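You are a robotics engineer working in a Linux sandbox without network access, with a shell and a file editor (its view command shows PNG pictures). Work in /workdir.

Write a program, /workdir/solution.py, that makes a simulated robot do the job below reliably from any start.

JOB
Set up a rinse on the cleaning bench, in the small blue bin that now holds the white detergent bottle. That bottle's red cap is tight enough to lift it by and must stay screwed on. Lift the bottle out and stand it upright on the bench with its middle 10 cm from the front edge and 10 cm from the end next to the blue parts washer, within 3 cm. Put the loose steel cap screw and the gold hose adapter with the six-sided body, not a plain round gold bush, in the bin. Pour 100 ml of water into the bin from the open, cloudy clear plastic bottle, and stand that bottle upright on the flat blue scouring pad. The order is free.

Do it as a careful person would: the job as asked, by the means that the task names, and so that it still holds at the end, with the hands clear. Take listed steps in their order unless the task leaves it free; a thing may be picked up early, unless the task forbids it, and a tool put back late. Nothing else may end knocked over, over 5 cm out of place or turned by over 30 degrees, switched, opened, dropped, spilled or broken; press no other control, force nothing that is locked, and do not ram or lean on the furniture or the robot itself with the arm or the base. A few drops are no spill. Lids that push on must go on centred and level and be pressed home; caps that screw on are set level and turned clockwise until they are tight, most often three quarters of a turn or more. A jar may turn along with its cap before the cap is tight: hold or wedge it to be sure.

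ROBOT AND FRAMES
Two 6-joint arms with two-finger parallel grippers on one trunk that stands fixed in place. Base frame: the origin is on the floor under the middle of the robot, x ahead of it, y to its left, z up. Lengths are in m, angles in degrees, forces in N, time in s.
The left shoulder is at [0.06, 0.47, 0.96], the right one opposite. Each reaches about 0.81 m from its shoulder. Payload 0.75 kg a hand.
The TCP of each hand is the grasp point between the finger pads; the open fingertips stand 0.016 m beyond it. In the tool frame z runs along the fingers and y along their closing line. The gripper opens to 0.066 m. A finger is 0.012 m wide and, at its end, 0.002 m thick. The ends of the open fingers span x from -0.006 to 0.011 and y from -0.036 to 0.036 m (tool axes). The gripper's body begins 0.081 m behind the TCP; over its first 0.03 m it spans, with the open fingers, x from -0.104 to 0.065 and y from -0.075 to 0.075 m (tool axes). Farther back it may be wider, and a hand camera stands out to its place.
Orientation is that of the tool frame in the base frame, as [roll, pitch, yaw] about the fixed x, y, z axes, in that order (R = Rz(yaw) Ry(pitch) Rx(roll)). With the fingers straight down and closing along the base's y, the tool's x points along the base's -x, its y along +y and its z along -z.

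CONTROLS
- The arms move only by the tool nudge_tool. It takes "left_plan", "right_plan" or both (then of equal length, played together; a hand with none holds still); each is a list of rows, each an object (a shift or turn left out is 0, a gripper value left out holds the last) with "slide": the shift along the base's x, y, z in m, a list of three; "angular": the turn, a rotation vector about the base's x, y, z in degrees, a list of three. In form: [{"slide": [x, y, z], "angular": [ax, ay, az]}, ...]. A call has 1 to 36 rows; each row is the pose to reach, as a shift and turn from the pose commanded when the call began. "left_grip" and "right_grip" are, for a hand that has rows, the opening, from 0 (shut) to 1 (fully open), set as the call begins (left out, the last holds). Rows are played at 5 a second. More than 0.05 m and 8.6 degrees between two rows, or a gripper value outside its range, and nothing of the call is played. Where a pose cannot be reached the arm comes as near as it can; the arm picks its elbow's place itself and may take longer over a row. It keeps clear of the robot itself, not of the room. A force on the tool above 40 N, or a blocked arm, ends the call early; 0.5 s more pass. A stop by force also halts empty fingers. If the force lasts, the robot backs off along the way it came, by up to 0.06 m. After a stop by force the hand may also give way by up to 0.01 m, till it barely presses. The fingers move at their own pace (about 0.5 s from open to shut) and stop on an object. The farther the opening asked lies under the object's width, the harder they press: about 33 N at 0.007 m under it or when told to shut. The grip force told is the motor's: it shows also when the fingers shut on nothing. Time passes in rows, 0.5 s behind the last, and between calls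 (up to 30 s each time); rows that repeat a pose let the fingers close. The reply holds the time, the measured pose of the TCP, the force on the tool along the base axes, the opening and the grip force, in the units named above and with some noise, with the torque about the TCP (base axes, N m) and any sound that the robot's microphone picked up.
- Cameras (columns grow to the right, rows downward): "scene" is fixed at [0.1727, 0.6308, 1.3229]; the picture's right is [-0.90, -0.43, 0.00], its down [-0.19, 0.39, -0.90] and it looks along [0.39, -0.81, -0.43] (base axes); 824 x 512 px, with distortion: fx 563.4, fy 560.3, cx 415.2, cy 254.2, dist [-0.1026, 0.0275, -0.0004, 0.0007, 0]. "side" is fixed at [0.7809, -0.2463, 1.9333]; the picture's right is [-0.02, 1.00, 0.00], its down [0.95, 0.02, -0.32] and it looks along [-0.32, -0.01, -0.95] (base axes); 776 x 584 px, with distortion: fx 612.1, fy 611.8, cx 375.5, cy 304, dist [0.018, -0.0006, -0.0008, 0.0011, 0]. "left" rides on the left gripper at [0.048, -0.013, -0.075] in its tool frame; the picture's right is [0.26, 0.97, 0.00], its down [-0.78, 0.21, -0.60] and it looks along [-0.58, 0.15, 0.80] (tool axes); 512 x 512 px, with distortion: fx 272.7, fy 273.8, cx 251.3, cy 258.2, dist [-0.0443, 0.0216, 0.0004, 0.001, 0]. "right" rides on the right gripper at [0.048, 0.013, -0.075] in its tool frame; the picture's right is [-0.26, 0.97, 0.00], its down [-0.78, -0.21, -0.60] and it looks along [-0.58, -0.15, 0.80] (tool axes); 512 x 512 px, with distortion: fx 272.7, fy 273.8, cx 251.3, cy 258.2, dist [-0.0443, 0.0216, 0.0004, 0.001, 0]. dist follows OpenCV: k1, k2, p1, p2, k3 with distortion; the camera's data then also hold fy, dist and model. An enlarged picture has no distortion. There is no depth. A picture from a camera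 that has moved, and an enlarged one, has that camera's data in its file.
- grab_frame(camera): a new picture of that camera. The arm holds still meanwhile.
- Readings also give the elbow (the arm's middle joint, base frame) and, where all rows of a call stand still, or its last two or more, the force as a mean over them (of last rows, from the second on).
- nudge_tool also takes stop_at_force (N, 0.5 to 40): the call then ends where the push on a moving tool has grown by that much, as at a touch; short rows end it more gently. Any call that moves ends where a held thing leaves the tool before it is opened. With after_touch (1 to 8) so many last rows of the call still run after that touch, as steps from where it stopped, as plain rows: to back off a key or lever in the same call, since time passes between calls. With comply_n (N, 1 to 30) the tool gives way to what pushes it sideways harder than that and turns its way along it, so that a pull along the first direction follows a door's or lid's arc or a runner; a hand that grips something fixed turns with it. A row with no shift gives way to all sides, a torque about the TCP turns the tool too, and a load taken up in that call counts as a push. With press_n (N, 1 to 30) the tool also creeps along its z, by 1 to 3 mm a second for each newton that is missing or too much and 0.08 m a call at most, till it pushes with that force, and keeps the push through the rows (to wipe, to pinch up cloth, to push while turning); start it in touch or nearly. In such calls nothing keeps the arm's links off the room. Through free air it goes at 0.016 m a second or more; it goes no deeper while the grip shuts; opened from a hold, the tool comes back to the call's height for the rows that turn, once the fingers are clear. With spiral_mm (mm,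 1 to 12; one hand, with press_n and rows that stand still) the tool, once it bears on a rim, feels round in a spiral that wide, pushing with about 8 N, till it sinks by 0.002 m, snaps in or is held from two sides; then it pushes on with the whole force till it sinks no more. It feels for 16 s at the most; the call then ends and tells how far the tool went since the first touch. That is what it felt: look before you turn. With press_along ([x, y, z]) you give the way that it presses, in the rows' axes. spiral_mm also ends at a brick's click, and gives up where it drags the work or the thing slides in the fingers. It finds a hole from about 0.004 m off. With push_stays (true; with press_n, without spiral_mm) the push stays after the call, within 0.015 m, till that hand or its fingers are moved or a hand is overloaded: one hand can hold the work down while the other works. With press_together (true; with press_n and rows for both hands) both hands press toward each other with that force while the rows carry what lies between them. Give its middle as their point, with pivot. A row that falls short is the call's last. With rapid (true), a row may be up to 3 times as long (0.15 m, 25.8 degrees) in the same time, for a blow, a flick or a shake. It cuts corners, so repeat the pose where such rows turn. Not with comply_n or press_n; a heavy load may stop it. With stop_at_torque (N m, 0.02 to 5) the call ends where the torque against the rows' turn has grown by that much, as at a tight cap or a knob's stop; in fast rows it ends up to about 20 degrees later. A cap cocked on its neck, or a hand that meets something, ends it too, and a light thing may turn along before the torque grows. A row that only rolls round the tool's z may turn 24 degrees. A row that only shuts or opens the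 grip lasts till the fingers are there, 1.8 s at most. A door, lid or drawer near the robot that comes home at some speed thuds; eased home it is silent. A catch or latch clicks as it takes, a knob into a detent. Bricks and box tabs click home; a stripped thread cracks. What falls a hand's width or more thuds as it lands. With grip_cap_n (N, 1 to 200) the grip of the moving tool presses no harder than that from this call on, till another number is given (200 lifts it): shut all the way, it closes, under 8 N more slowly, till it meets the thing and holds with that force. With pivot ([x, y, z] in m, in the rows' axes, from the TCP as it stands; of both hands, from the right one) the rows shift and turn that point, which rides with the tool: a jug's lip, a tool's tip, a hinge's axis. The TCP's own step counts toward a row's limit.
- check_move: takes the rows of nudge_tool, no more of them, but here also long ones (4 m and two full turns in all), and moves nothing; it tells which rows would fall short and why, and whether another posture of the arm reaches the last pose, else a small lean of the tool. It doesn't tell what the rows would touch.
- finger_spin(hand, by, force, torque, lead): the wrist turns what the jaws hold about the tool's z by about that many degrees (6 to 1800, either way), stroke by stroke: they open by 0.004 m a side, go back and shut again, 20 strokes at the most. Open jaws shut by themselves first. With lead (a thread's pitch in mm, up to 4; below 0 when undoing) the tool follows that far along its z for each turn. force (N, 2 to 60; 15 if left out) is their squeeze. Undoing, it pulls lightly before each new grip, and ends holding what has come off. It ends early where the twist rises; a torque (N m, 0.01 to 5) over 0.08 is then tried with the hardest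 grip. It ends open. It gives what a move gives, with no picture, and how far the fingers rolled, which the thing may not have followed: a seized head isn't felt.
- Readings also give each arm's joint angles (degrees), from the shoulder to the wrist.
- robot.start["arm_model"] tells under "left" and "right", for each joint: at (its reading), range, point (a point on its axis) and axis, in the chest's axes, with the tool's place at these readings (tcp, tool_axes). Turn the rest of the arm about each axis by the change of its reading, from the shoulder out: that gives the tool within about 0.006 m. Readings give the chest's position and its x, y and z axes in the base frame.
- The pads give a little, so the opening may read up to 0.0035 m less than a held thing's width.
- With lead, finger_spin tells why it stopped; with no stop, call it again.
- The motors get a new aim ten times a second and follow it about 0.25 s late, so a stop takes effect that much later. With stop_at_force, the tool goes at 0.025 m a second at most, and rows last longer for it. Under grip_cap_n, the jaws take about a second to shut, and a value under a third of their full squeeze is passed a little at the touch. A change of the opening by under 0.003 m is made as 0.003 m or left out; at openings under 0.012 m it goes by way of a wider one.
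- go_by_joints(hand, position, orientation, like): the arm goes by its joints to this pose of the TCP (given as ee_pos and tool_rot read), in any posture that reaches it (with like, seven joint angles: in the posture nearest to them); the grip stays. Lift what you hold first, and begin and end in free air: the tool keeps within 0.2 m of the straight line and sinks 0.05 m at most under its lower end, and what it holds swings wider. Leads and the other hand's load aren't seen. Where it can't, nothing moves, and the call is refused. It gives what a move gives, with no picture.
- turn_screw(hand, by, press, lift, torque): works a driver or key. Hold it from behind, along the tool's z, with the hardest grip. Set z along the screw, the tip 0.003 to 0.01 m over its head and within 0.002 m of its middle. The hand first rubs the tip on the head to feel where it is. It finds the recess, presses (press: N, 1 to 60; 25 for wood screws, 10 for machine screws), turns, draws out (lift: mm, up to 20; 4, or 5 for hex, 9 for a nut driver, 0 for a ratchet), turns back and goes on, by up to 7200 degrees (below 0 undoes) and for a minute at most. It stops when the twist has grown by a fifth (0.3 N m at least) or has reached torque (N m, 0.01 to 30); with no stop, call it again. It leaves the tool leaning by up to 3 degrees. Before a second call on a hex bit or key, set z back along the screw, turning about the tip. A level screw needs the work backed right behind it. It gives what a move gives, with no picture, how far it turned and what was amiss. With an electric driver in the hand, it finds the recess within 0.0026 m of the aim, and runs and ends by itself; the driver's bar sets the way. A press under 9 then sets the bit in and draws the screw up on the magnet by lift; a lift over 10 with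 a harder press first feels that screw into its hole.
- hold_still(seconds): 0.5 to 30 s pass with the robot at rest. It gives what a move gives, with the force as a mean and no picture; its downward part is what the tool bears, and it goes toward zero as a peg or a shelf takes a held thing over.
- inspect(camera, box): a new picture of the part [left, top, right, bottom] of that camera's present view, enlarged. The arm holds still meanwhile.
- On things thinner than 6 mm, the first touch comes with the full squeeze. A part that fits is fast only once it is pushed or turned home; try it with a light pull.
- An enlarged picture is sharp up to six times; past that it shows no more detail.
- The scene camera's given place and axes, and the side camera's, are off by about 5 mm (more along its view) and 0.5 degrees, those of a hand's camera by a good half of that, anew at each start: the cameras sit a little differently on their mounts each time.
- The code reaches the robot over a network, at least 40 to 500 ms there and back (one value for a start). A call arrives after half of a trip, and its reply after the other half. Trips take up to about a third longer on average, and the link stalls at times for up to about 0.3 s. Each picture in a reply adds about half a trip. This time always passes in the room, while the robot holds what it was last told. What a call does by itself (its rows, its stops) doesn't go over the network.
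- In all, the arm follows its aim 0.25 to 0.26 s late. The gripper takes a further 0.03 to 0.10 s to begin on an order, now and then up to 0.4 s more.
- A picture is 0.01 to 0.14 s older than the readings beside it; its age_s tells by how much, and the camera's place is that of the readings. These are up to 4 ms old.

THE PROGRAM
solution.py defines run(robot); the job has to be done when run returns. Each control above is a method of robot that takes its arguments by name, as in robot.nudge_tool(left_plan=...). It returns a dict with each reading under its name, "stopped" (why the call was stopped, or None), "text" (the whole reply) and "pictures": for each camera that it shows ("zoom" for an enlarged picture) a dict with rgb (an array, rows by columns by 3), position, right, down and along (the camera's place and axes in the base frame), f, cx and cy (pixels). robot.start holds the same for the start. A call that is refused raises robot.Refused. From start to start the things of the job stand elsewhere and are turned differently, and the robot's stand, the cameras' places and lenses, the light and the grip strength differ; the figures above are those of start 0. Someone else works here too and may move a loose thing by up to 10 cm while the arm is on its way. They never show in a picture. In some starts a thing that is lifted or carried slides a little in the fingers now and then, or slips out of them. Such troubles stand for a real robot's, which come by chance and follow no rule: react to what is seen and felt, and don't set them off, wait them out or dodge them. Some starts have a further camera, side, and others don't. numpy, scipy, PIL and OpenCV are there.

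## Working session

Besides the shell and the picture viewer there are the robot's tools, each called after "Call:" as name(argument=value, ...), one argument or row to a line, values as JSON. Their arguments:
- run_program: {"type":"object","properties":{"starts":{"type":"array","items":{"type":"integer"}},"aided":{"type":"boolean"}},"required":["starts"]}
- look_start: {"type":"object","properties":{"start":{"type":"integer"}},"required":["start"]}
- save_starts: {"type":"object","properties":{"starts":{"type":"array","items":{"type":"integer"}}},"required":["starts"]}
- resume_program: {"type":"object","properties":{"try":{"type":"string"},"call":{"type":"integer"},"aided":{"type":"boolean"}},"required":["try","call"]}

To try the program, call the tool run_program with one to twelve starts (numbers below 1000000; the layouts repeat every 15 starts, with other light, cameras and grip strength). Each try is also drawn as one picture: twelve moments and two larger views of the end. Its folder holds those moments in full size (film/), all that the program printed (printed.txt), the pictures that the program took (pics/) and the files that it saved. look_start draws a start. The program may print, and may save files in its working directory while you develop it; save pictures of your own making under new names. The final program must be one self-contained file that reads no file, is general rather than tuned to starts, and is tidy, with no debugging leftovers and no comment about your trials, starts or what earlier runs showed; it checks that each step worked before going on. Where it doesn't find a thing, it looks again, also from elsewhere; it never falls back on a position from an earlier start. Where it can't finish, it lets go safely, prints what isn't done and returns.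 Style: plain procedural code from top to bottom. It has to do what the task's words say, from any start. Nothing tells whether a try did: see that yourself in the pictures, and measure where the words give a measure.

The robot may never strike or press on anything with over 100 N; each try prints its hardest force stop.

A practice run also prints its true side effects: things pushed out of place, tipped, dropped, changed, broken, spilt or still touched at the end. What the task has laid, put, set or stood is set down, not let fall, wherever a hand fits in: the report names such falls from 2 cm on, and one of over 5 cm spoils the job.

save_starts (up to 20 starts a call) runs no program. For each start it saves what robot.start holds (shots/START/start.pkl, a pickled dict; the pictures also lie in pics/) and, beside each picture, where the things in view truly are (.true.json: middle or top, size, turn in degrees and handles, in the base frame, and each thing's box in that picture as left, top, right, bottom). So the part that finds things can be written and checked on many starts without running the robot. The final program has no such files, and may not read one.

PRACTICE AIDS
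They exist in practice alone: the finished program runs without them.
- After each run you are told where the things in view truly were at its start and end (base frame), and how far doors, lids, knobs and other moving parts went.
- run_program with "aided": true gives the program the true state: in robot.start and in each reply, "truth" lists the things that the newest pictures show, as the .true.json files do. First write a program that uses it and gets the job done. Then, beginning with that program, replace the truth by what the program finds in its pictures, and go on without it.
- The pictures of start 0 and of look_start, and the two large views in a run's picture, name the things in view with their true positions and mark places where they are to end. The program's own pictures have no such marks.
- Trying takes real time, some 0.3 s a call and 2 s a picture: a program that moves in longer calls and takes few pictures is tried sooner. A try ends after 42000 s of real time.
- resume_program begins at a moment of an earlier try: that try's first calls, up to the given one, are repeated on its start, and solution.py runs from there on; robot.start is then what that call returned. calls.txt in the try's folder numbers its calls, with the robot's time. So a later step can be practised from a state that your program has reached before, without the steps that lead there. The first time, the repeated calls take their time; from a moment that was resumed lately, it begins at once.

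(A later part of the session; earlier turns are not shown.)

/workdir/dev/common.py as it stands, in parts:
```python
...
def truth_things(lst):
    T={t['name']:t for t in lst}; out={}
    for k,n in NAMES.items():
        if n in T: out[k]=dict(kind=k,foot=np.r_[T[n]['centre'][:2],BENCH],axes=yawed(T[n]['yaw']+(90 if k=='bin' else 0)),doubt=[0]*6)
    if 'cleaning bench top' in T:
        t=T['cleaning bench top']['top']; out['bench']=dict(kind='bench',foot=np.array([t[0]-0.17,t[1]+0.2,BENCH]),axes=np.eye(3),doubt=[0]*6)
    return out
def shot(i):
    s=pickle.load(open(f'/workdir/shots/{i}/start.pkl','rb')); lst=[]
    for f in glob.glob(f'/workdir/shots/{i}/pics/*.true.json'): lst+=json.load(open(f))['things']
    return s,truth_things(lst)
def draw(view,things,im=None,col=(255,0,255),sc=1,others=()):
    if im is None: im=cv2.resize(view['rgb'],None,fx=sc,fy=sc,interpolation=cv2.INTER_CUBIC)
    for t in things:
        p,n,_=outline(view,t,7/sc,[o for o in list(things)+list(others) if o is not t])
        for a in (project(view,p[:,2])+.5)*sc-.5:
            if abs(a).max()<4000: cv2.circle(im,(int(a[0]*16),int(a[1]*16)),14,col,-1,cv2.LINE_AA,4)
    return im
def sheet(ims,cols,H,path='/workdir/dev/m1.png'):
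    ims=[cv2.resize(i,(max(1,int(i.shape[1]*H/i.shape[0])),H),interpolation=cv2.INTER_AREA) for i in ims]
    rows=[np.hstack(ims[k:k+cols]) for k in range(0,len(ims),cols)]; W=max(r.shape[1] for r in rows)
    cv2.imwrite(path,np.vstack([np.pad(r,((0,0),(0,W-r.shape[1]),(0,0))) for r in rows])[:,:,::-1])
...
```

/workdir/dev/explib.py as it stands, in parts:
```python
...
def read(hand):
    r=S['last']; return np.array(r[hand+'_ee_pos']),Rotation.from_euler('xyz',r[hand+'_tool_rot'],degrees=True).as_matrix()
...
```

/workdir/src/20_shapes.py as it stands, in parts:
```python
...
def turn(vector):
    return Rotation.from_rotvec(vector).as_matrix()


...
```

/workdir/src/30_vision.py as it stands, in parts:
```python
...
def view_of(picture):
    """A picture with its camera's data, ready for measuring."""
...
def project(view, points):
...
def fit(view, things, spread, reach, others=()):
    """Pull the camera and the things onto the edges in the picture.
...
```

View /workdir/dev/m1.png

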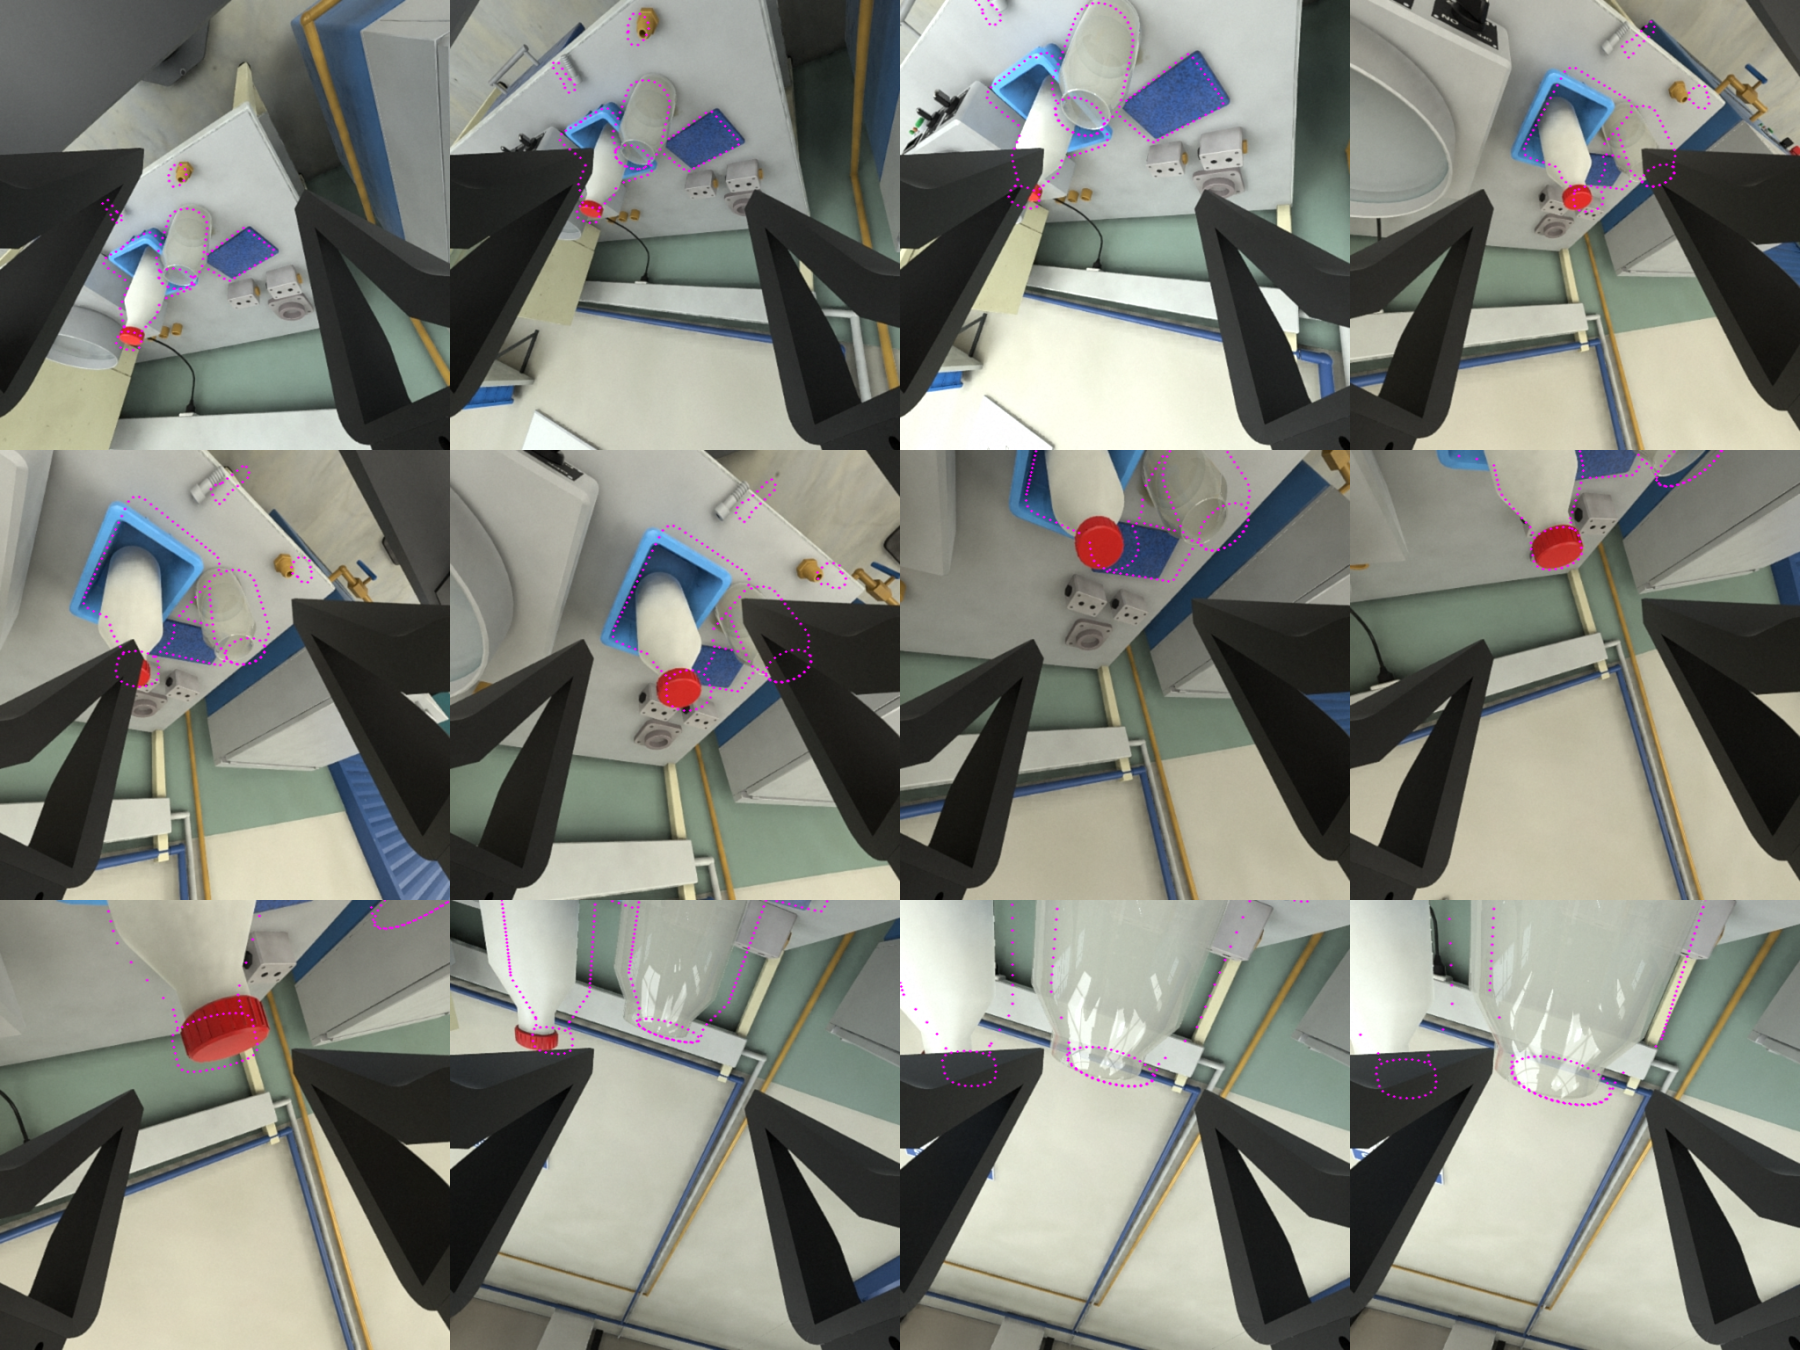

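```bash
cd /workdir; cat > dev/t_hand1.py <<'E'
exec(open('/workdir/dev/common.py').read())
def rv(R): return Rotation.from_matrix(R).as_rotvec(degrees=True)
out={}
for run in ['006_start3','007_start1','007_start7','007_start11','007_start18','007_start41']:
    D=pickle.load(open(f'runs/{run}/log.pkl','rb')); L=D['log']
    lst=list(D['start'].get('truth',[]))
    for e in L: lst+=e['truth'] or []
    T=truth_things(lst); T.pop('bench',None); things=list(T.values())
    ims=[]; print(run)
    for i in range(2,len(L)):
        e=L[i]; h=e['cam']; v=view_of(e['pic']); p=np.array(e['read'][h+'_ee_pos']); R=Rotation.from_euler('xyz',e['read'][h+'_tool_rot'],degrees=True).as_matrix()
        v['pivot']=p
        best=None
        for r0 in [np.zeros(3)]+[s*3.5*a for a in np.eye(3) for s in (1,-1)]:
            S0=turn(np.radians(r0)); v0=dict(v,position=p+S0@(v['position']-p),axes=S0@v['axes'])
            c,f=fit(v0,things,(0.008,3),24)
            sc=sum(t['support']*t['seen'] for t in f)
            if best is None or sc>best[0]: best=(sc,c,f,c['swing']@S0)
        sc,c,f,sw=best
        out[run,i]=(c['position'],c['axes'])
        print(i,h[0],e['tag'],'sc %.2f'%sc,'shift',(c['shift']*1000).round(),'rot base',rv(sw).round(1),'tool',(R.T@rv(sw)).round(1),'q',np.round(e['read'][h+'_joint angles']).astype(int)[[0,1,3,4,5,6]])
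        ims.append(draw(c,things))
    sheet(ims,5,360,f'dev/h_{run}.png')
pickle.dump(out,open('dev/handfit.pkl','wb'))
E
time python dev/t_hand1.py
```

```text
006_start3
2 l survey sc 4.74 shift [-5. -3. -3.] rot base [ 0.1 -1.3 -2.4] tool [-0.9 -0.8  2.5] q [ 47 -18  97   1  96  -1]
3 l survey sc 4.61 shift [-4. -1. -1.] rot base [ 0.7 -1.8 -2.1] tool [-0.5 -0.7  2.7] q [ 45 -23  96   1  78  -1]
4 l survey sc 3.61 shift [-4. -3.  0.] rot base [ 1.1 -1.9 -1.7] tool [-0.8 -0.5  2.6] q [ 44 -10  97   2  59  -2]
5 r survey sc 3.86 shift [-5. -5.  5.] rot base [-1.6 -2.  -1. ] tool [ 2.7 -0.3 -0.2] q [ 44 -14  87   1  83  -1]
6 r survey sc 4.13 shift [-3. -4.  3.] rot base [-1.  -2.3 -0.5] tool [ 2.5 -0.5 -0.4] q [54  5 74  1 81 -1]
7 r survey sc 3.87 shift [-3. -2.  5.] rot base [-1.6 -2.1 -0.6] tool [ 2.7 -0.4  0.1] q [45 11 68  1 91  0]
8 r survey sc 2.59 shift [-5. -3.  4.] rot base [-1.5 -1.8 -0.7] tool [ 2.3 -0.4 -0.4] q [39 12 60  1 80  0]
9 r cap sc 1.10 shift [-9.  2.  3.] rot base [-0.8 -1.7  0.4] tool [ 0.5 -1.1 -1.5] q [ 52 -11 110 -40  31  48]
10 r cap sc 0.61 shift [-8.  2.  1.] rot base [-0.6 -2.4  1.7] tool [-0.6 -1.8 -2.2] q [ 49  -3 109 -49  24  58]
11 r cap sc 0.90 shift [-9.  4.  3.] rot base [-0.8 -1.6  1.2] tool [-0.3 -1.1 -1.8] q [ 47   5 104 -54  22  63]
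12 l jar sc 0.46 shift [-1. -0. -2.] rot base [ 2.3 -1.4 -0.8] tool [ 0.1 -0.9  2.7] q [ 80  13 102  96 -65 -69]
13 l jar sc 0.45 shift [-1.  0. -1.] rot base [-0.  -3.9  0. ] tool [-0.  -3.9  0.6] q [ 80  30 110  75 -77 -39]
14 l jar sc 0.86 shift [-3. -1. -1.] rot base [ 2.2 -2.   0.6] tool [-0.7 -0.9  2.8] q [ 69  27 121  50 -66 -26]
15 l jar sc 0.42 shift [-3. -0. -1.] rot base [ 1.8 -0.8  0.2] tool [-0.3 -0.5  1.9] q [ 71  34 104  68 -70 -40]
16 l jar sc 0.24 shift [-2. -2. -2.] rot base [-0.7 -3.8  3.2] tool [-3.3 -3.8 -0.1] q [ 69  35 100  67 -68 -41]
007_start1
2 l survey sc 4.01 shift [ 2.  3. -4.] rot base [-0.6  1.6 -0.5] tool [1.6 0.7 0.3] q [ 48 -17  96   1  97  -1]
3 l survey sc 4.28 shift [-1.  3. -2.] rot base [-0.4  1.5 -0.1] tool [ 1.2  0.8 -0.5] q [ 44 -23  96   2  78  -1]
4 l survey sc 4.46 shift [-0.  3. -2.] rot base [-0.3  1.4  0.3] tool [ 0.8  0.8 -0.9] q [ 44 -10  96   2  60  -2]
5 r survey sc 4.51 shift [-7. -2. -4.] rot base [1.5 2.1 0.6] tool [-2.5  0.4  0.5] q [ 44 -14  86   1  83  -1]
6 r survey sc 3.35 shift [-5. -4. -3.] rot base [0.8 2.5 0.3] tool [-2.5  0.8  0.6] q [55  4 74  1 81  0]
7 r survey sc 4.16 shift [-6. -4. -1.] rot base [1.6 2.4 0.3] tool [-2.8  0.6  0.3] q [45 11 68  1 91  0]
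8 r survey sc 3.81 shift [-4. -4. -3.] rot base [1.9 1.8 0.9] tool [-2.7  0.5  0.5] q [34 12 58  1 81  0]
9 r cap sc 0.74 shift [  3. -10.  -7.] rot base [ 1.4  2.  -1.1] tool [-0.1  1.3  2.4] q [ 43  10  83 -33  33  40]
10 r cap sc 0.78 shift [  5. -11.  -6.] rot base [ 1.5  2.1 -1.3] tool [0.  1.4 2.6] q [ 41  21  77 -34  29  41]
11 r cap sc 0.51 shift [ -5. -10.  -6.] rot base [ 2.3 -4.5 -3.7] tool [ 2.9 -5.   2.3] q [ 40  30  68 -34  30  40]
12 l jar sc 0.77 shift [ 4.  3. -4.] rot base [-1.   1.7  0.2] tool [ 0.1  1.5 -1.3] q [ 59   9 108  85 -46 -67]
13 l jar sc 0.98 shift [7. 7. 1.] rot base [-0.2  3.3  1.8] tool [-1.8  3.2 -0.8] q [ 59  27 116  56 -66 -30]
14 l jar sc 0.97 shift [10. 10. -2.] rot base [-0.   2.3  2. ] tool [-2.   2.1 -1. ] q [ 45  26 120  24 -58 -14]
15 l jar sc 0.00 shift [0. 0. 0.] rot base [0. 0. 0.] tool [0. 0. 0.] q [ 52  33 106  50 -59 -32]
16 l jar sc 0.20 shift [2. 1. 3.] rot base [-0.2  1.  -0.7] tool [ 0.7  0.9 -0.3] q [ 50  35 101  50 -57 -33]
007_start7
2 l survey sc 4.19 shift [-5. -5. -2.] rot base [-1.7  0.1  0.9] tool [ 1.1 -1.2 -0.9] q [ 47 -18  97   1  96  -1]
3 l survey sc 4.20 shift [-4. -3.  1.] rot base [-1.9  0.1  0.7] tool [ 0.9 -1.3 -1.3] q [ 44 -23  96   2  78  -1]
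4 l survey sc 2.86 shift [-2. -3.  3.] rot base [-1.8  0.2  1.1] tool [ 0.5 -1.2 -1.7] q [ 44 -11  97   2  60  -2]
5 r survey sc 4.50 shift [-4.  1.  5.] rot base [3.5 2.2 0.2] tool [-3.7 -0.9  1.4] q [ 44 -14  87   1  83  -1]
6 r survey sc 4.30 shift [-5.  1.  6.] rot base [ 3.   2.7 -0.3] tool [-3.6 -1.   1.6] q [55  5 75  1 81  0]
7 r survey sc 4.29 shift [-4.  2.  5.] rot base [ 3.4  2.3 -0.4] tool [-3.9 -0.8  1.1] q [44 12 67  1 91 -1]
8 r survey sc 2.65 shift [-3. -1.  7.] rot base [ 3.5  2.4 -0. ] tool [-3.7 -0.8  2. ] q [44 12 58  1 81 -1]
9 r cap sc 1.34 shift [ 2. -5.  4.] rot base [ 3.3  3.  -1.5] tool [-1.   0.6  4.5] q [ 56 -13 112 -39  31  47]
10 r cap sc 0.91 shift [ 4. -6.  4.] rot base [ 3.4  2.8 -2. ] tool [-0.5  0.6  4.8] q [ 54  -5 111 -49  25  58]
11 r cap sc 0.66 shift [ 8. -7.  3.] rot base [3.3 0.4 3.5] tool [-4.5 -1.3  0.8] q [ 52   3 106 -53  22  62]
12 l jar sc 0.44 shift [-1.  6.  0.] rot base [-0.7  1.1  1.7] tool [-1.4  1.  -1.3] q [ 85   7 110  97 -69 -66]
13 l jar sc 0.71 shift [ -0.   7. -10.] rot base [-2.5 -1.8  1.9] tool [-1.9 -2.2 -2.2] q [ 86  26 118  79 -81 -35]
14 l jar sc 1.09 shift [3. 6. 3.] rot base [-1.1  0.3  2.5] tool [-2.5 -0.2 -1.2] q [ 74  22 130  53 -71 -23]
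15 l jar sc 0.30 shift [ 0. -1.  3.] rot base [-2.3  2.8 -4.1] tool [ 4.1  2.3 -2.7] q [ 76  29 113  70 -75 -36]
16 l jar sc 0.20 shift [-0.  7. -1.] rot base [-5.  -1.6 -6. ] tool [ 6.  -2.5 -4.6] q [ 73  30 111  69 -73 -37]
007_start11
2 l survey sc 4.81 shift [-8. -5.  1.] rot base [-2.4 -0.6 -4.7] tool [ 1.6 -2.1  4.6] q [ 48 -18  96   1  97  -1]
3 l survey sc 4.26 shift [-8. -2.  3.] rot base [-0.9 -2.1 -4.2] tool [ 1.2 -2.1  4.1] q [ 44 -23  96   1  78  -1]
4 l survey sc 3.82 shift [-5. -2.  5.] rot base [-0.6 -2.3 -3.2] tool [ 0.8 -1.9  3.4] q [ 44 -11  97   2  60  -2]
5 r survey sc 4.50 shift [ 1. -3. -1.] rot base [-0.8  1.7 -0.5] tool [-0.4  1.7  0.7] q [ 44 -14  87   1  82  -1]
6 r survey sc 4.08 shift [ 2. -4. -1.] rot base [-1.1  1.4 -0.3] tool [-0.4  1.7  0.5] q [54  5 75  1 81 -1]
7 r survey sc 3.79 shift [ 2. -3. -1.] rot base [-0.8  1.6 -0.5] tool [-0.5  1.7  0.6] q [45 12 68  1 91  0]
8 r survey sc 2.48 shift [ 3. -3. -1.] rot base [-0.4  2.  -0.2] tool [-0.6  1.9  0.6] q [34 12 58  1 81 -1]
9 r cap sc 1.04 shift [ 7. -7. -1.] rot base [-0.2  1.3 -1.6] tool [1.2 1.3 1.2] q [ 48 -18 116 -41  32  50]
10 r cap sc 0.62 shift [  2. -15.  11.] rot base [-0.6  6.2  0.9] tool [-1.7  6.   1.1] q [ 45 -10 116 -51  25  61]
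11 r cap sc 0.58 shift [10. -6. -0.] rot base [-0.7 -1.  -4.4] tool [ 4.3 -0.7  1.4] q [ 42  -1 112 -59  22  68]
12 l jar sc 0.23 shift [-4.  6.  7.] rot base [ 5.6  2.3 -1.1] tool [-0.3  3.2  5.2] q [ 76  13 102  95 -62 -69]
13 l jar sc 0.42 shift [13.  0.  8.] rot base [ 1.9  6.6 -2.4] tool [2.3 6.9 0.7] q [ 77  30 110  73 -75 -38]
14 l jar sc 0.43 shift [-2.  6. 12.] rot base [-1.3  4.7 -4.2] tool [ 4.4  3.6 -3. ] q [ 65  27 120  46 -64 -24]
15 l jar sc 0.18 shift [-2.  1.  4.] rot base [ 4.9 -2.6 -3.9] tool [ 3.8 -1.7  5.3] q [ 68  34 103  66 -68 -39]
16 l jar sc 0.21 shift [-3.  4.  2.] rot base [-1.7 -1.6  0.5] tool [-0.5 -1.8 -1.4] q [ 66  36  99  65 -66 -40]
007_start18
2 l survey sc 4.91 shift [ 1. -6. -2.] rot base [ 0.2 -1.  -2.6] tool [-0.7 -0.4  2.6] q [ 48 -18  96   1  96  -1]
3 l survey sc 4.56 shift [ 1. -2.  1.] rot base [ 1.  -1.5 -2.3] tool [-0.4 -0.3  2.8] q [ 44 -23  96   2  78  -1]
4 l survey sc 3.73 shift [ 1. -4.  2.] rot base [ 1.3 -1.8 -1.9] tool [-0.8 -0.3  2.7] q [ 44 -10  96   2  60  -1]
5 r survey sc 3.88 shift [-3. -1.  2.] rot base [-1.3 -2.1 -1.1] tool [ 2.6 -0.6  0. ] q [ 45 -14  87  -1  82   1]
6 r survey sc 4.01 shift [-2. -1.  0.] rot base [-0.7 -2.4 -0.5] tool [ 2.4 -0.9 -0.4] q [55  5 75 -1 80  1]
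7 r survey sc 3.87 shift [-2.  1.  1.] rot base [-1.2 -2.3 -0.5] tool [ 2.5 -0.8  0.1] q [46 12 68 -1 90  0]
8 r survey sc 2.52 shift [-3. -0.  1.] rot base [-1.2 -1.7 -0.7] tool [ 2.1 -0.5 -0.3] q [40 12 59 -1 80  0]
9 r cap sc 0.97 shift [-5.  5.  2.] rot base [-0.4 -1.9  0.9] tool [-0.1 -1.5 -1.5] q [ 52 -11 110 -44  32  52]
10 r cap sc 0.27 shift [-0.  1.  1.] rot base [ 3.3  0.9 -0.9] tool [-0.9 -0.6  3.4] q [ 50  -2 108 -53  26  62]
11 r cap sc 0.73 shift [-5.  7.  2.] rot base [-0.4 -1.7  1.3] tool [-0.6 -1.4 -1.6] q [ 48   6 103 -58  24  67]
12 l jar sc 0.43 shift [0. 1. 5.] rot base [ 2.5 -0.9 -0.7] tool [-0.  -0.4  2.7] q [ 79  13 102  96 -65 -69]
13 l jar sc 0.58 shift [3. 2. 3.] rot base [ 2.3 -2.2 -0.3] tool [ 0.3 -1.8  2.7] q [ 80  30 110  75 -77 -39]
14 l jar sc 0.77 shift [-1.  1.  4.] rot base [ 2.8 -1.8  0.6] tool [-0.7 -0.4  3.3] q [ 68  27 121  49 -66 -25]
15 l jar sc 0.37 shift [-1.  1.  6.] rot base [ 3.5 -0.3 -0.3] tool [0.2 0.3 3.5] q [ 71  34 104  68 -70 -40]
16 l jar sc 0.25 shift [-0.  0.  6.] rot base [ 2.2 -0.2  2.4] tool [-2.5  0.2  2.2] q [ 69  35 100  67 -68 -41]
007_start41
2 l survey sc 4.87 shift [-13.  -4.   2.] rot base [-2.4 -0.3 -4.6] tool [ 1.8 -1.9  4.5] q [ 47 -18  96   1  96  -1]
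3 l survey sc 4.38 shift [-14.  -2.   2.] rot base [-0.9 -1.8 -4.1] tool [ 1.4 -1.8  4. ] q [ 44 -23  96   2  78  -2]
4 l survey sc 3.87 shift [-11.  -1.   3.] rot base [-0.6 -2.  -3.4] tool [ 1.1 -1.7  3.4] q [ 44 -11  96   2  60  -1]
5 r survey sc 4.67 shift [-4. -1. -7.] rot base [-0.4  1.6 -0.5] tool [-0.5  1.4  0.8] q [ 44 -14  87   1  82  -1]
6 r survey sc 4.35 shift [-4. -2. -7.] rot base [-0.8  1.3 -0.5] tool [-0.4  1.4  0.7] q [54  5 75  1 80 -1]
7 r survey sc 3.81 shift [-4. -1. -5.] rot base [-0.5  1.6 -0.6] tool [-0.7  1.5  0.7] q [45 11 68  1 91  0]
8 r survey sc 2.62 shift [-1.  1. -7.] rot base [-0.1  1.9 -0.3] tool [-0.7  1.6  0.8] q [34 11 60  1 80 -1]
9 r cap sc 1.22 shift [ 7. -1. -7.] rot base [ 0.   1.1 -1.6] tool [1.2 1.  1.2] q [ 48 -19 117 -41  32  49]
10 r cap sc 0.54 shift [  4. -13.  -9.] rot base [ 1.4 -4.2  5.6] tool [-4.6 -4.4 -3.1] q [ 45 -10 116 -52  25  61]
11 r cap sc 0.60 shift [12. -2. -6.] rot base [-0.4 -0.9 -0.5] tool [ 0.8 -0.7 -0.3] q [ 43  -2 112 -58  22  68]
12 l jar sc 0.29 shift [  4.   9. -10.] rot base [ 3.8  0.  -0.3] tool [-0.7  0.7  3.7] q [ 76  13 102  95 -62 -69]
13 l jar sc 0.45 shift [ -7.   8. -12.] rot base [ 3.  -0.7  3.4] tool [-3.4 -0.2  3. ] q [ 77  30 110  72 -75 -38]
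14 l jar sc 0.68 shift [-2. 10. -2.] rot base [ 3.2 -1.9  2.5] tool [-2.6 -0.3  3.7] q [ 65  28 120  46 -65 -24]
15 l jar sc 0.17 shift [ 8.  1. 11.] rot base [-0.4 10.1 -2.7] tool [ 2.9  9.8 -2.1] q [ 68  34 103  66 -68 -39]
16 l jar sc 0.21 shift [ 1.  3. -2.] rot base [-3.4 -3.4  2.1] tool [-2.1 -3.9 -2.8] q [ 66  36  99  65 -66 -40]
real	0m48.876s
user	0m49.020s
sys	0m0.092s
```

```bash
cd /workdir; cat > dev/t_model.py <<'E'
exec(open('/workdir/dev/common.py').read())
from scipy.optimize import least_squares
H=pickle.load(open('dev/handfit.pkl','rb'))
def rv(R): return Rotation.from_matrix(R).as_rotvec()
for run in ['006_start3','007_start18','007_start1','007_start7','007_start11','007_start41']:
    D=pickle.load(open(f'runs/{run}/log.pkl','rb')); L=D['log']; AM=D['start']['arm_model']
    if run=='006_start3': print(AM['left']); print([ (k,v) for k,v in D['start'].items() if k.startswith('chest')])
    break
E
python dev/t_model.py
```

```text
{'at': [50.23, 8.02, 0.0, 74.93, 0.08, 97.78, 50.11], 'range': [[-175.0, 175.0], [-104.0, 70.0], [0.0, 0.0], [2.0, 178.0], [-175.0, 175.0], [-105.0, 126.0], [-175.0, 175.0]], 'point': [[0.06, 0.47, -0.048], [0.06, 0.47, 0.0], [0.06, 0.47, 0.0], [0.1245, 0.3925, 0.2888], [0.2515, 0.2399, 0.3133], [0.315, 0.1637, 0.3256], [0.314, 0.1646, 0.2208]], 'axis': [[0.0, 0.0, -1.0], [0.7686, 0.6398, 0.0], [0.0, 0.0, 0.0], [0.7686, 0.6398, 0.0], [-0.6349, 0.7628, -0.1227], [0.7687, 0.6396, -0.0015], [0.0094, -0.009, 0.9999]], 'slides': [False, False, False, False, False, False, False], 'tcp': [0.3132, 0.1655, 0.1258], 'tool_axes': [[-1.0, 0.0014, 0.0086], [0.0015, 1.0, 0.0089], [-0.0086, 0.009, -0.9999]]}
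[('chest position', [-0.0, -0.0, 0.9601]), ('chest axes', [[1.0, 0.0004, 0.0], [-0.0004, 1.0, 0.0], [0.0, 0.0, 1.0]])]
```

```bash
cd /workdir; cat > dev/t_fing.py <<'E'
exec(open('/workdir/dev/common.py').read())
ims=[]
for h in ('left','right'):
  for i in (0,1,2,3):
    s,T=shot(i); v=view_of(s['pictures'][h]); p=np.array(s[h+'_ee_pos']); R=Rotation.from_euler('xyz',s[h+'_tool_rot'],degrees=True).as_matrix()
    print(h,i,(R.T@(v['position']-p)).round(4),(R.T@v['axes'])[:,2].round(4),v['focal'],v['centre'],s[h+'_width'])
    im=cv2.resize((255*(v['rgb']/255.)**0.5).astype(np.uint8),None,fx=3,fy=3,interpolation=cv2.INTER_CUBIC)
    for y in (-0.033,0.033):
        for x in (-0.006,0.006):
            a=(project(v,p+R@[x,y,0.016])+.5)*3-.5; cv2.circle(im,tuple(a.astype(int)),3,(255,0,0) if x>0 else (0,255,0),-1)
    a=(project(v,p)+.5)*3-.5; cv2.circle(im,tuple(a.astype(int)),3,(255,0,255),-1)
    ims.append(im[360:960,300:1230])
sheet(ims,2,450)
E
python dev/t_fing.py
```

```text
left 0 [ 0.0484 -0.012  -0.0752] [-0.5767  0.1517  0.8027] [272.7 273.8] [251.3 258.2] 0.066
left 1 [ 0.0491 -0.0134 -0.0752] [-0.5761  0.1538  0.8027] [272.7 273.8] [251.3 258.2] 0.066
left 2 [ 0.0474 -0.0131 -0.0751] [-0.5763  0.153   0.8027] [272.7 273.8] [251.3 258.2] 0.066
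left 3 [ 0.0471 -0.0122 -0.075 ] [-0.5761  0.153   0.803 ] [272.7 273.8] [251.3 258.2] 0.066
right 0 [ 0.0483  0.0125 -0.0739] [-0.5768 -0.1532  0.8023] [272.7 273.8] [251.3 258.2] 0.066
right 1 [ 0.0484  0.0131 -0.0736] [-0.5754 -0.1528  0.8035] [272.7 273.8] [251.3 258.2] 0.066
right 2 [ 0.0484  0.0128 -0.0737] [-0.5767 -0.1527  0.8025] [272.7 273.8] [251.3 258.2] 0.066
right 3 [ 0.0482  0.0126 -0.0734] [-0.5755 -0.1538  0.8033] [272.7 273.8] [251.3 258.2] 0.066
```

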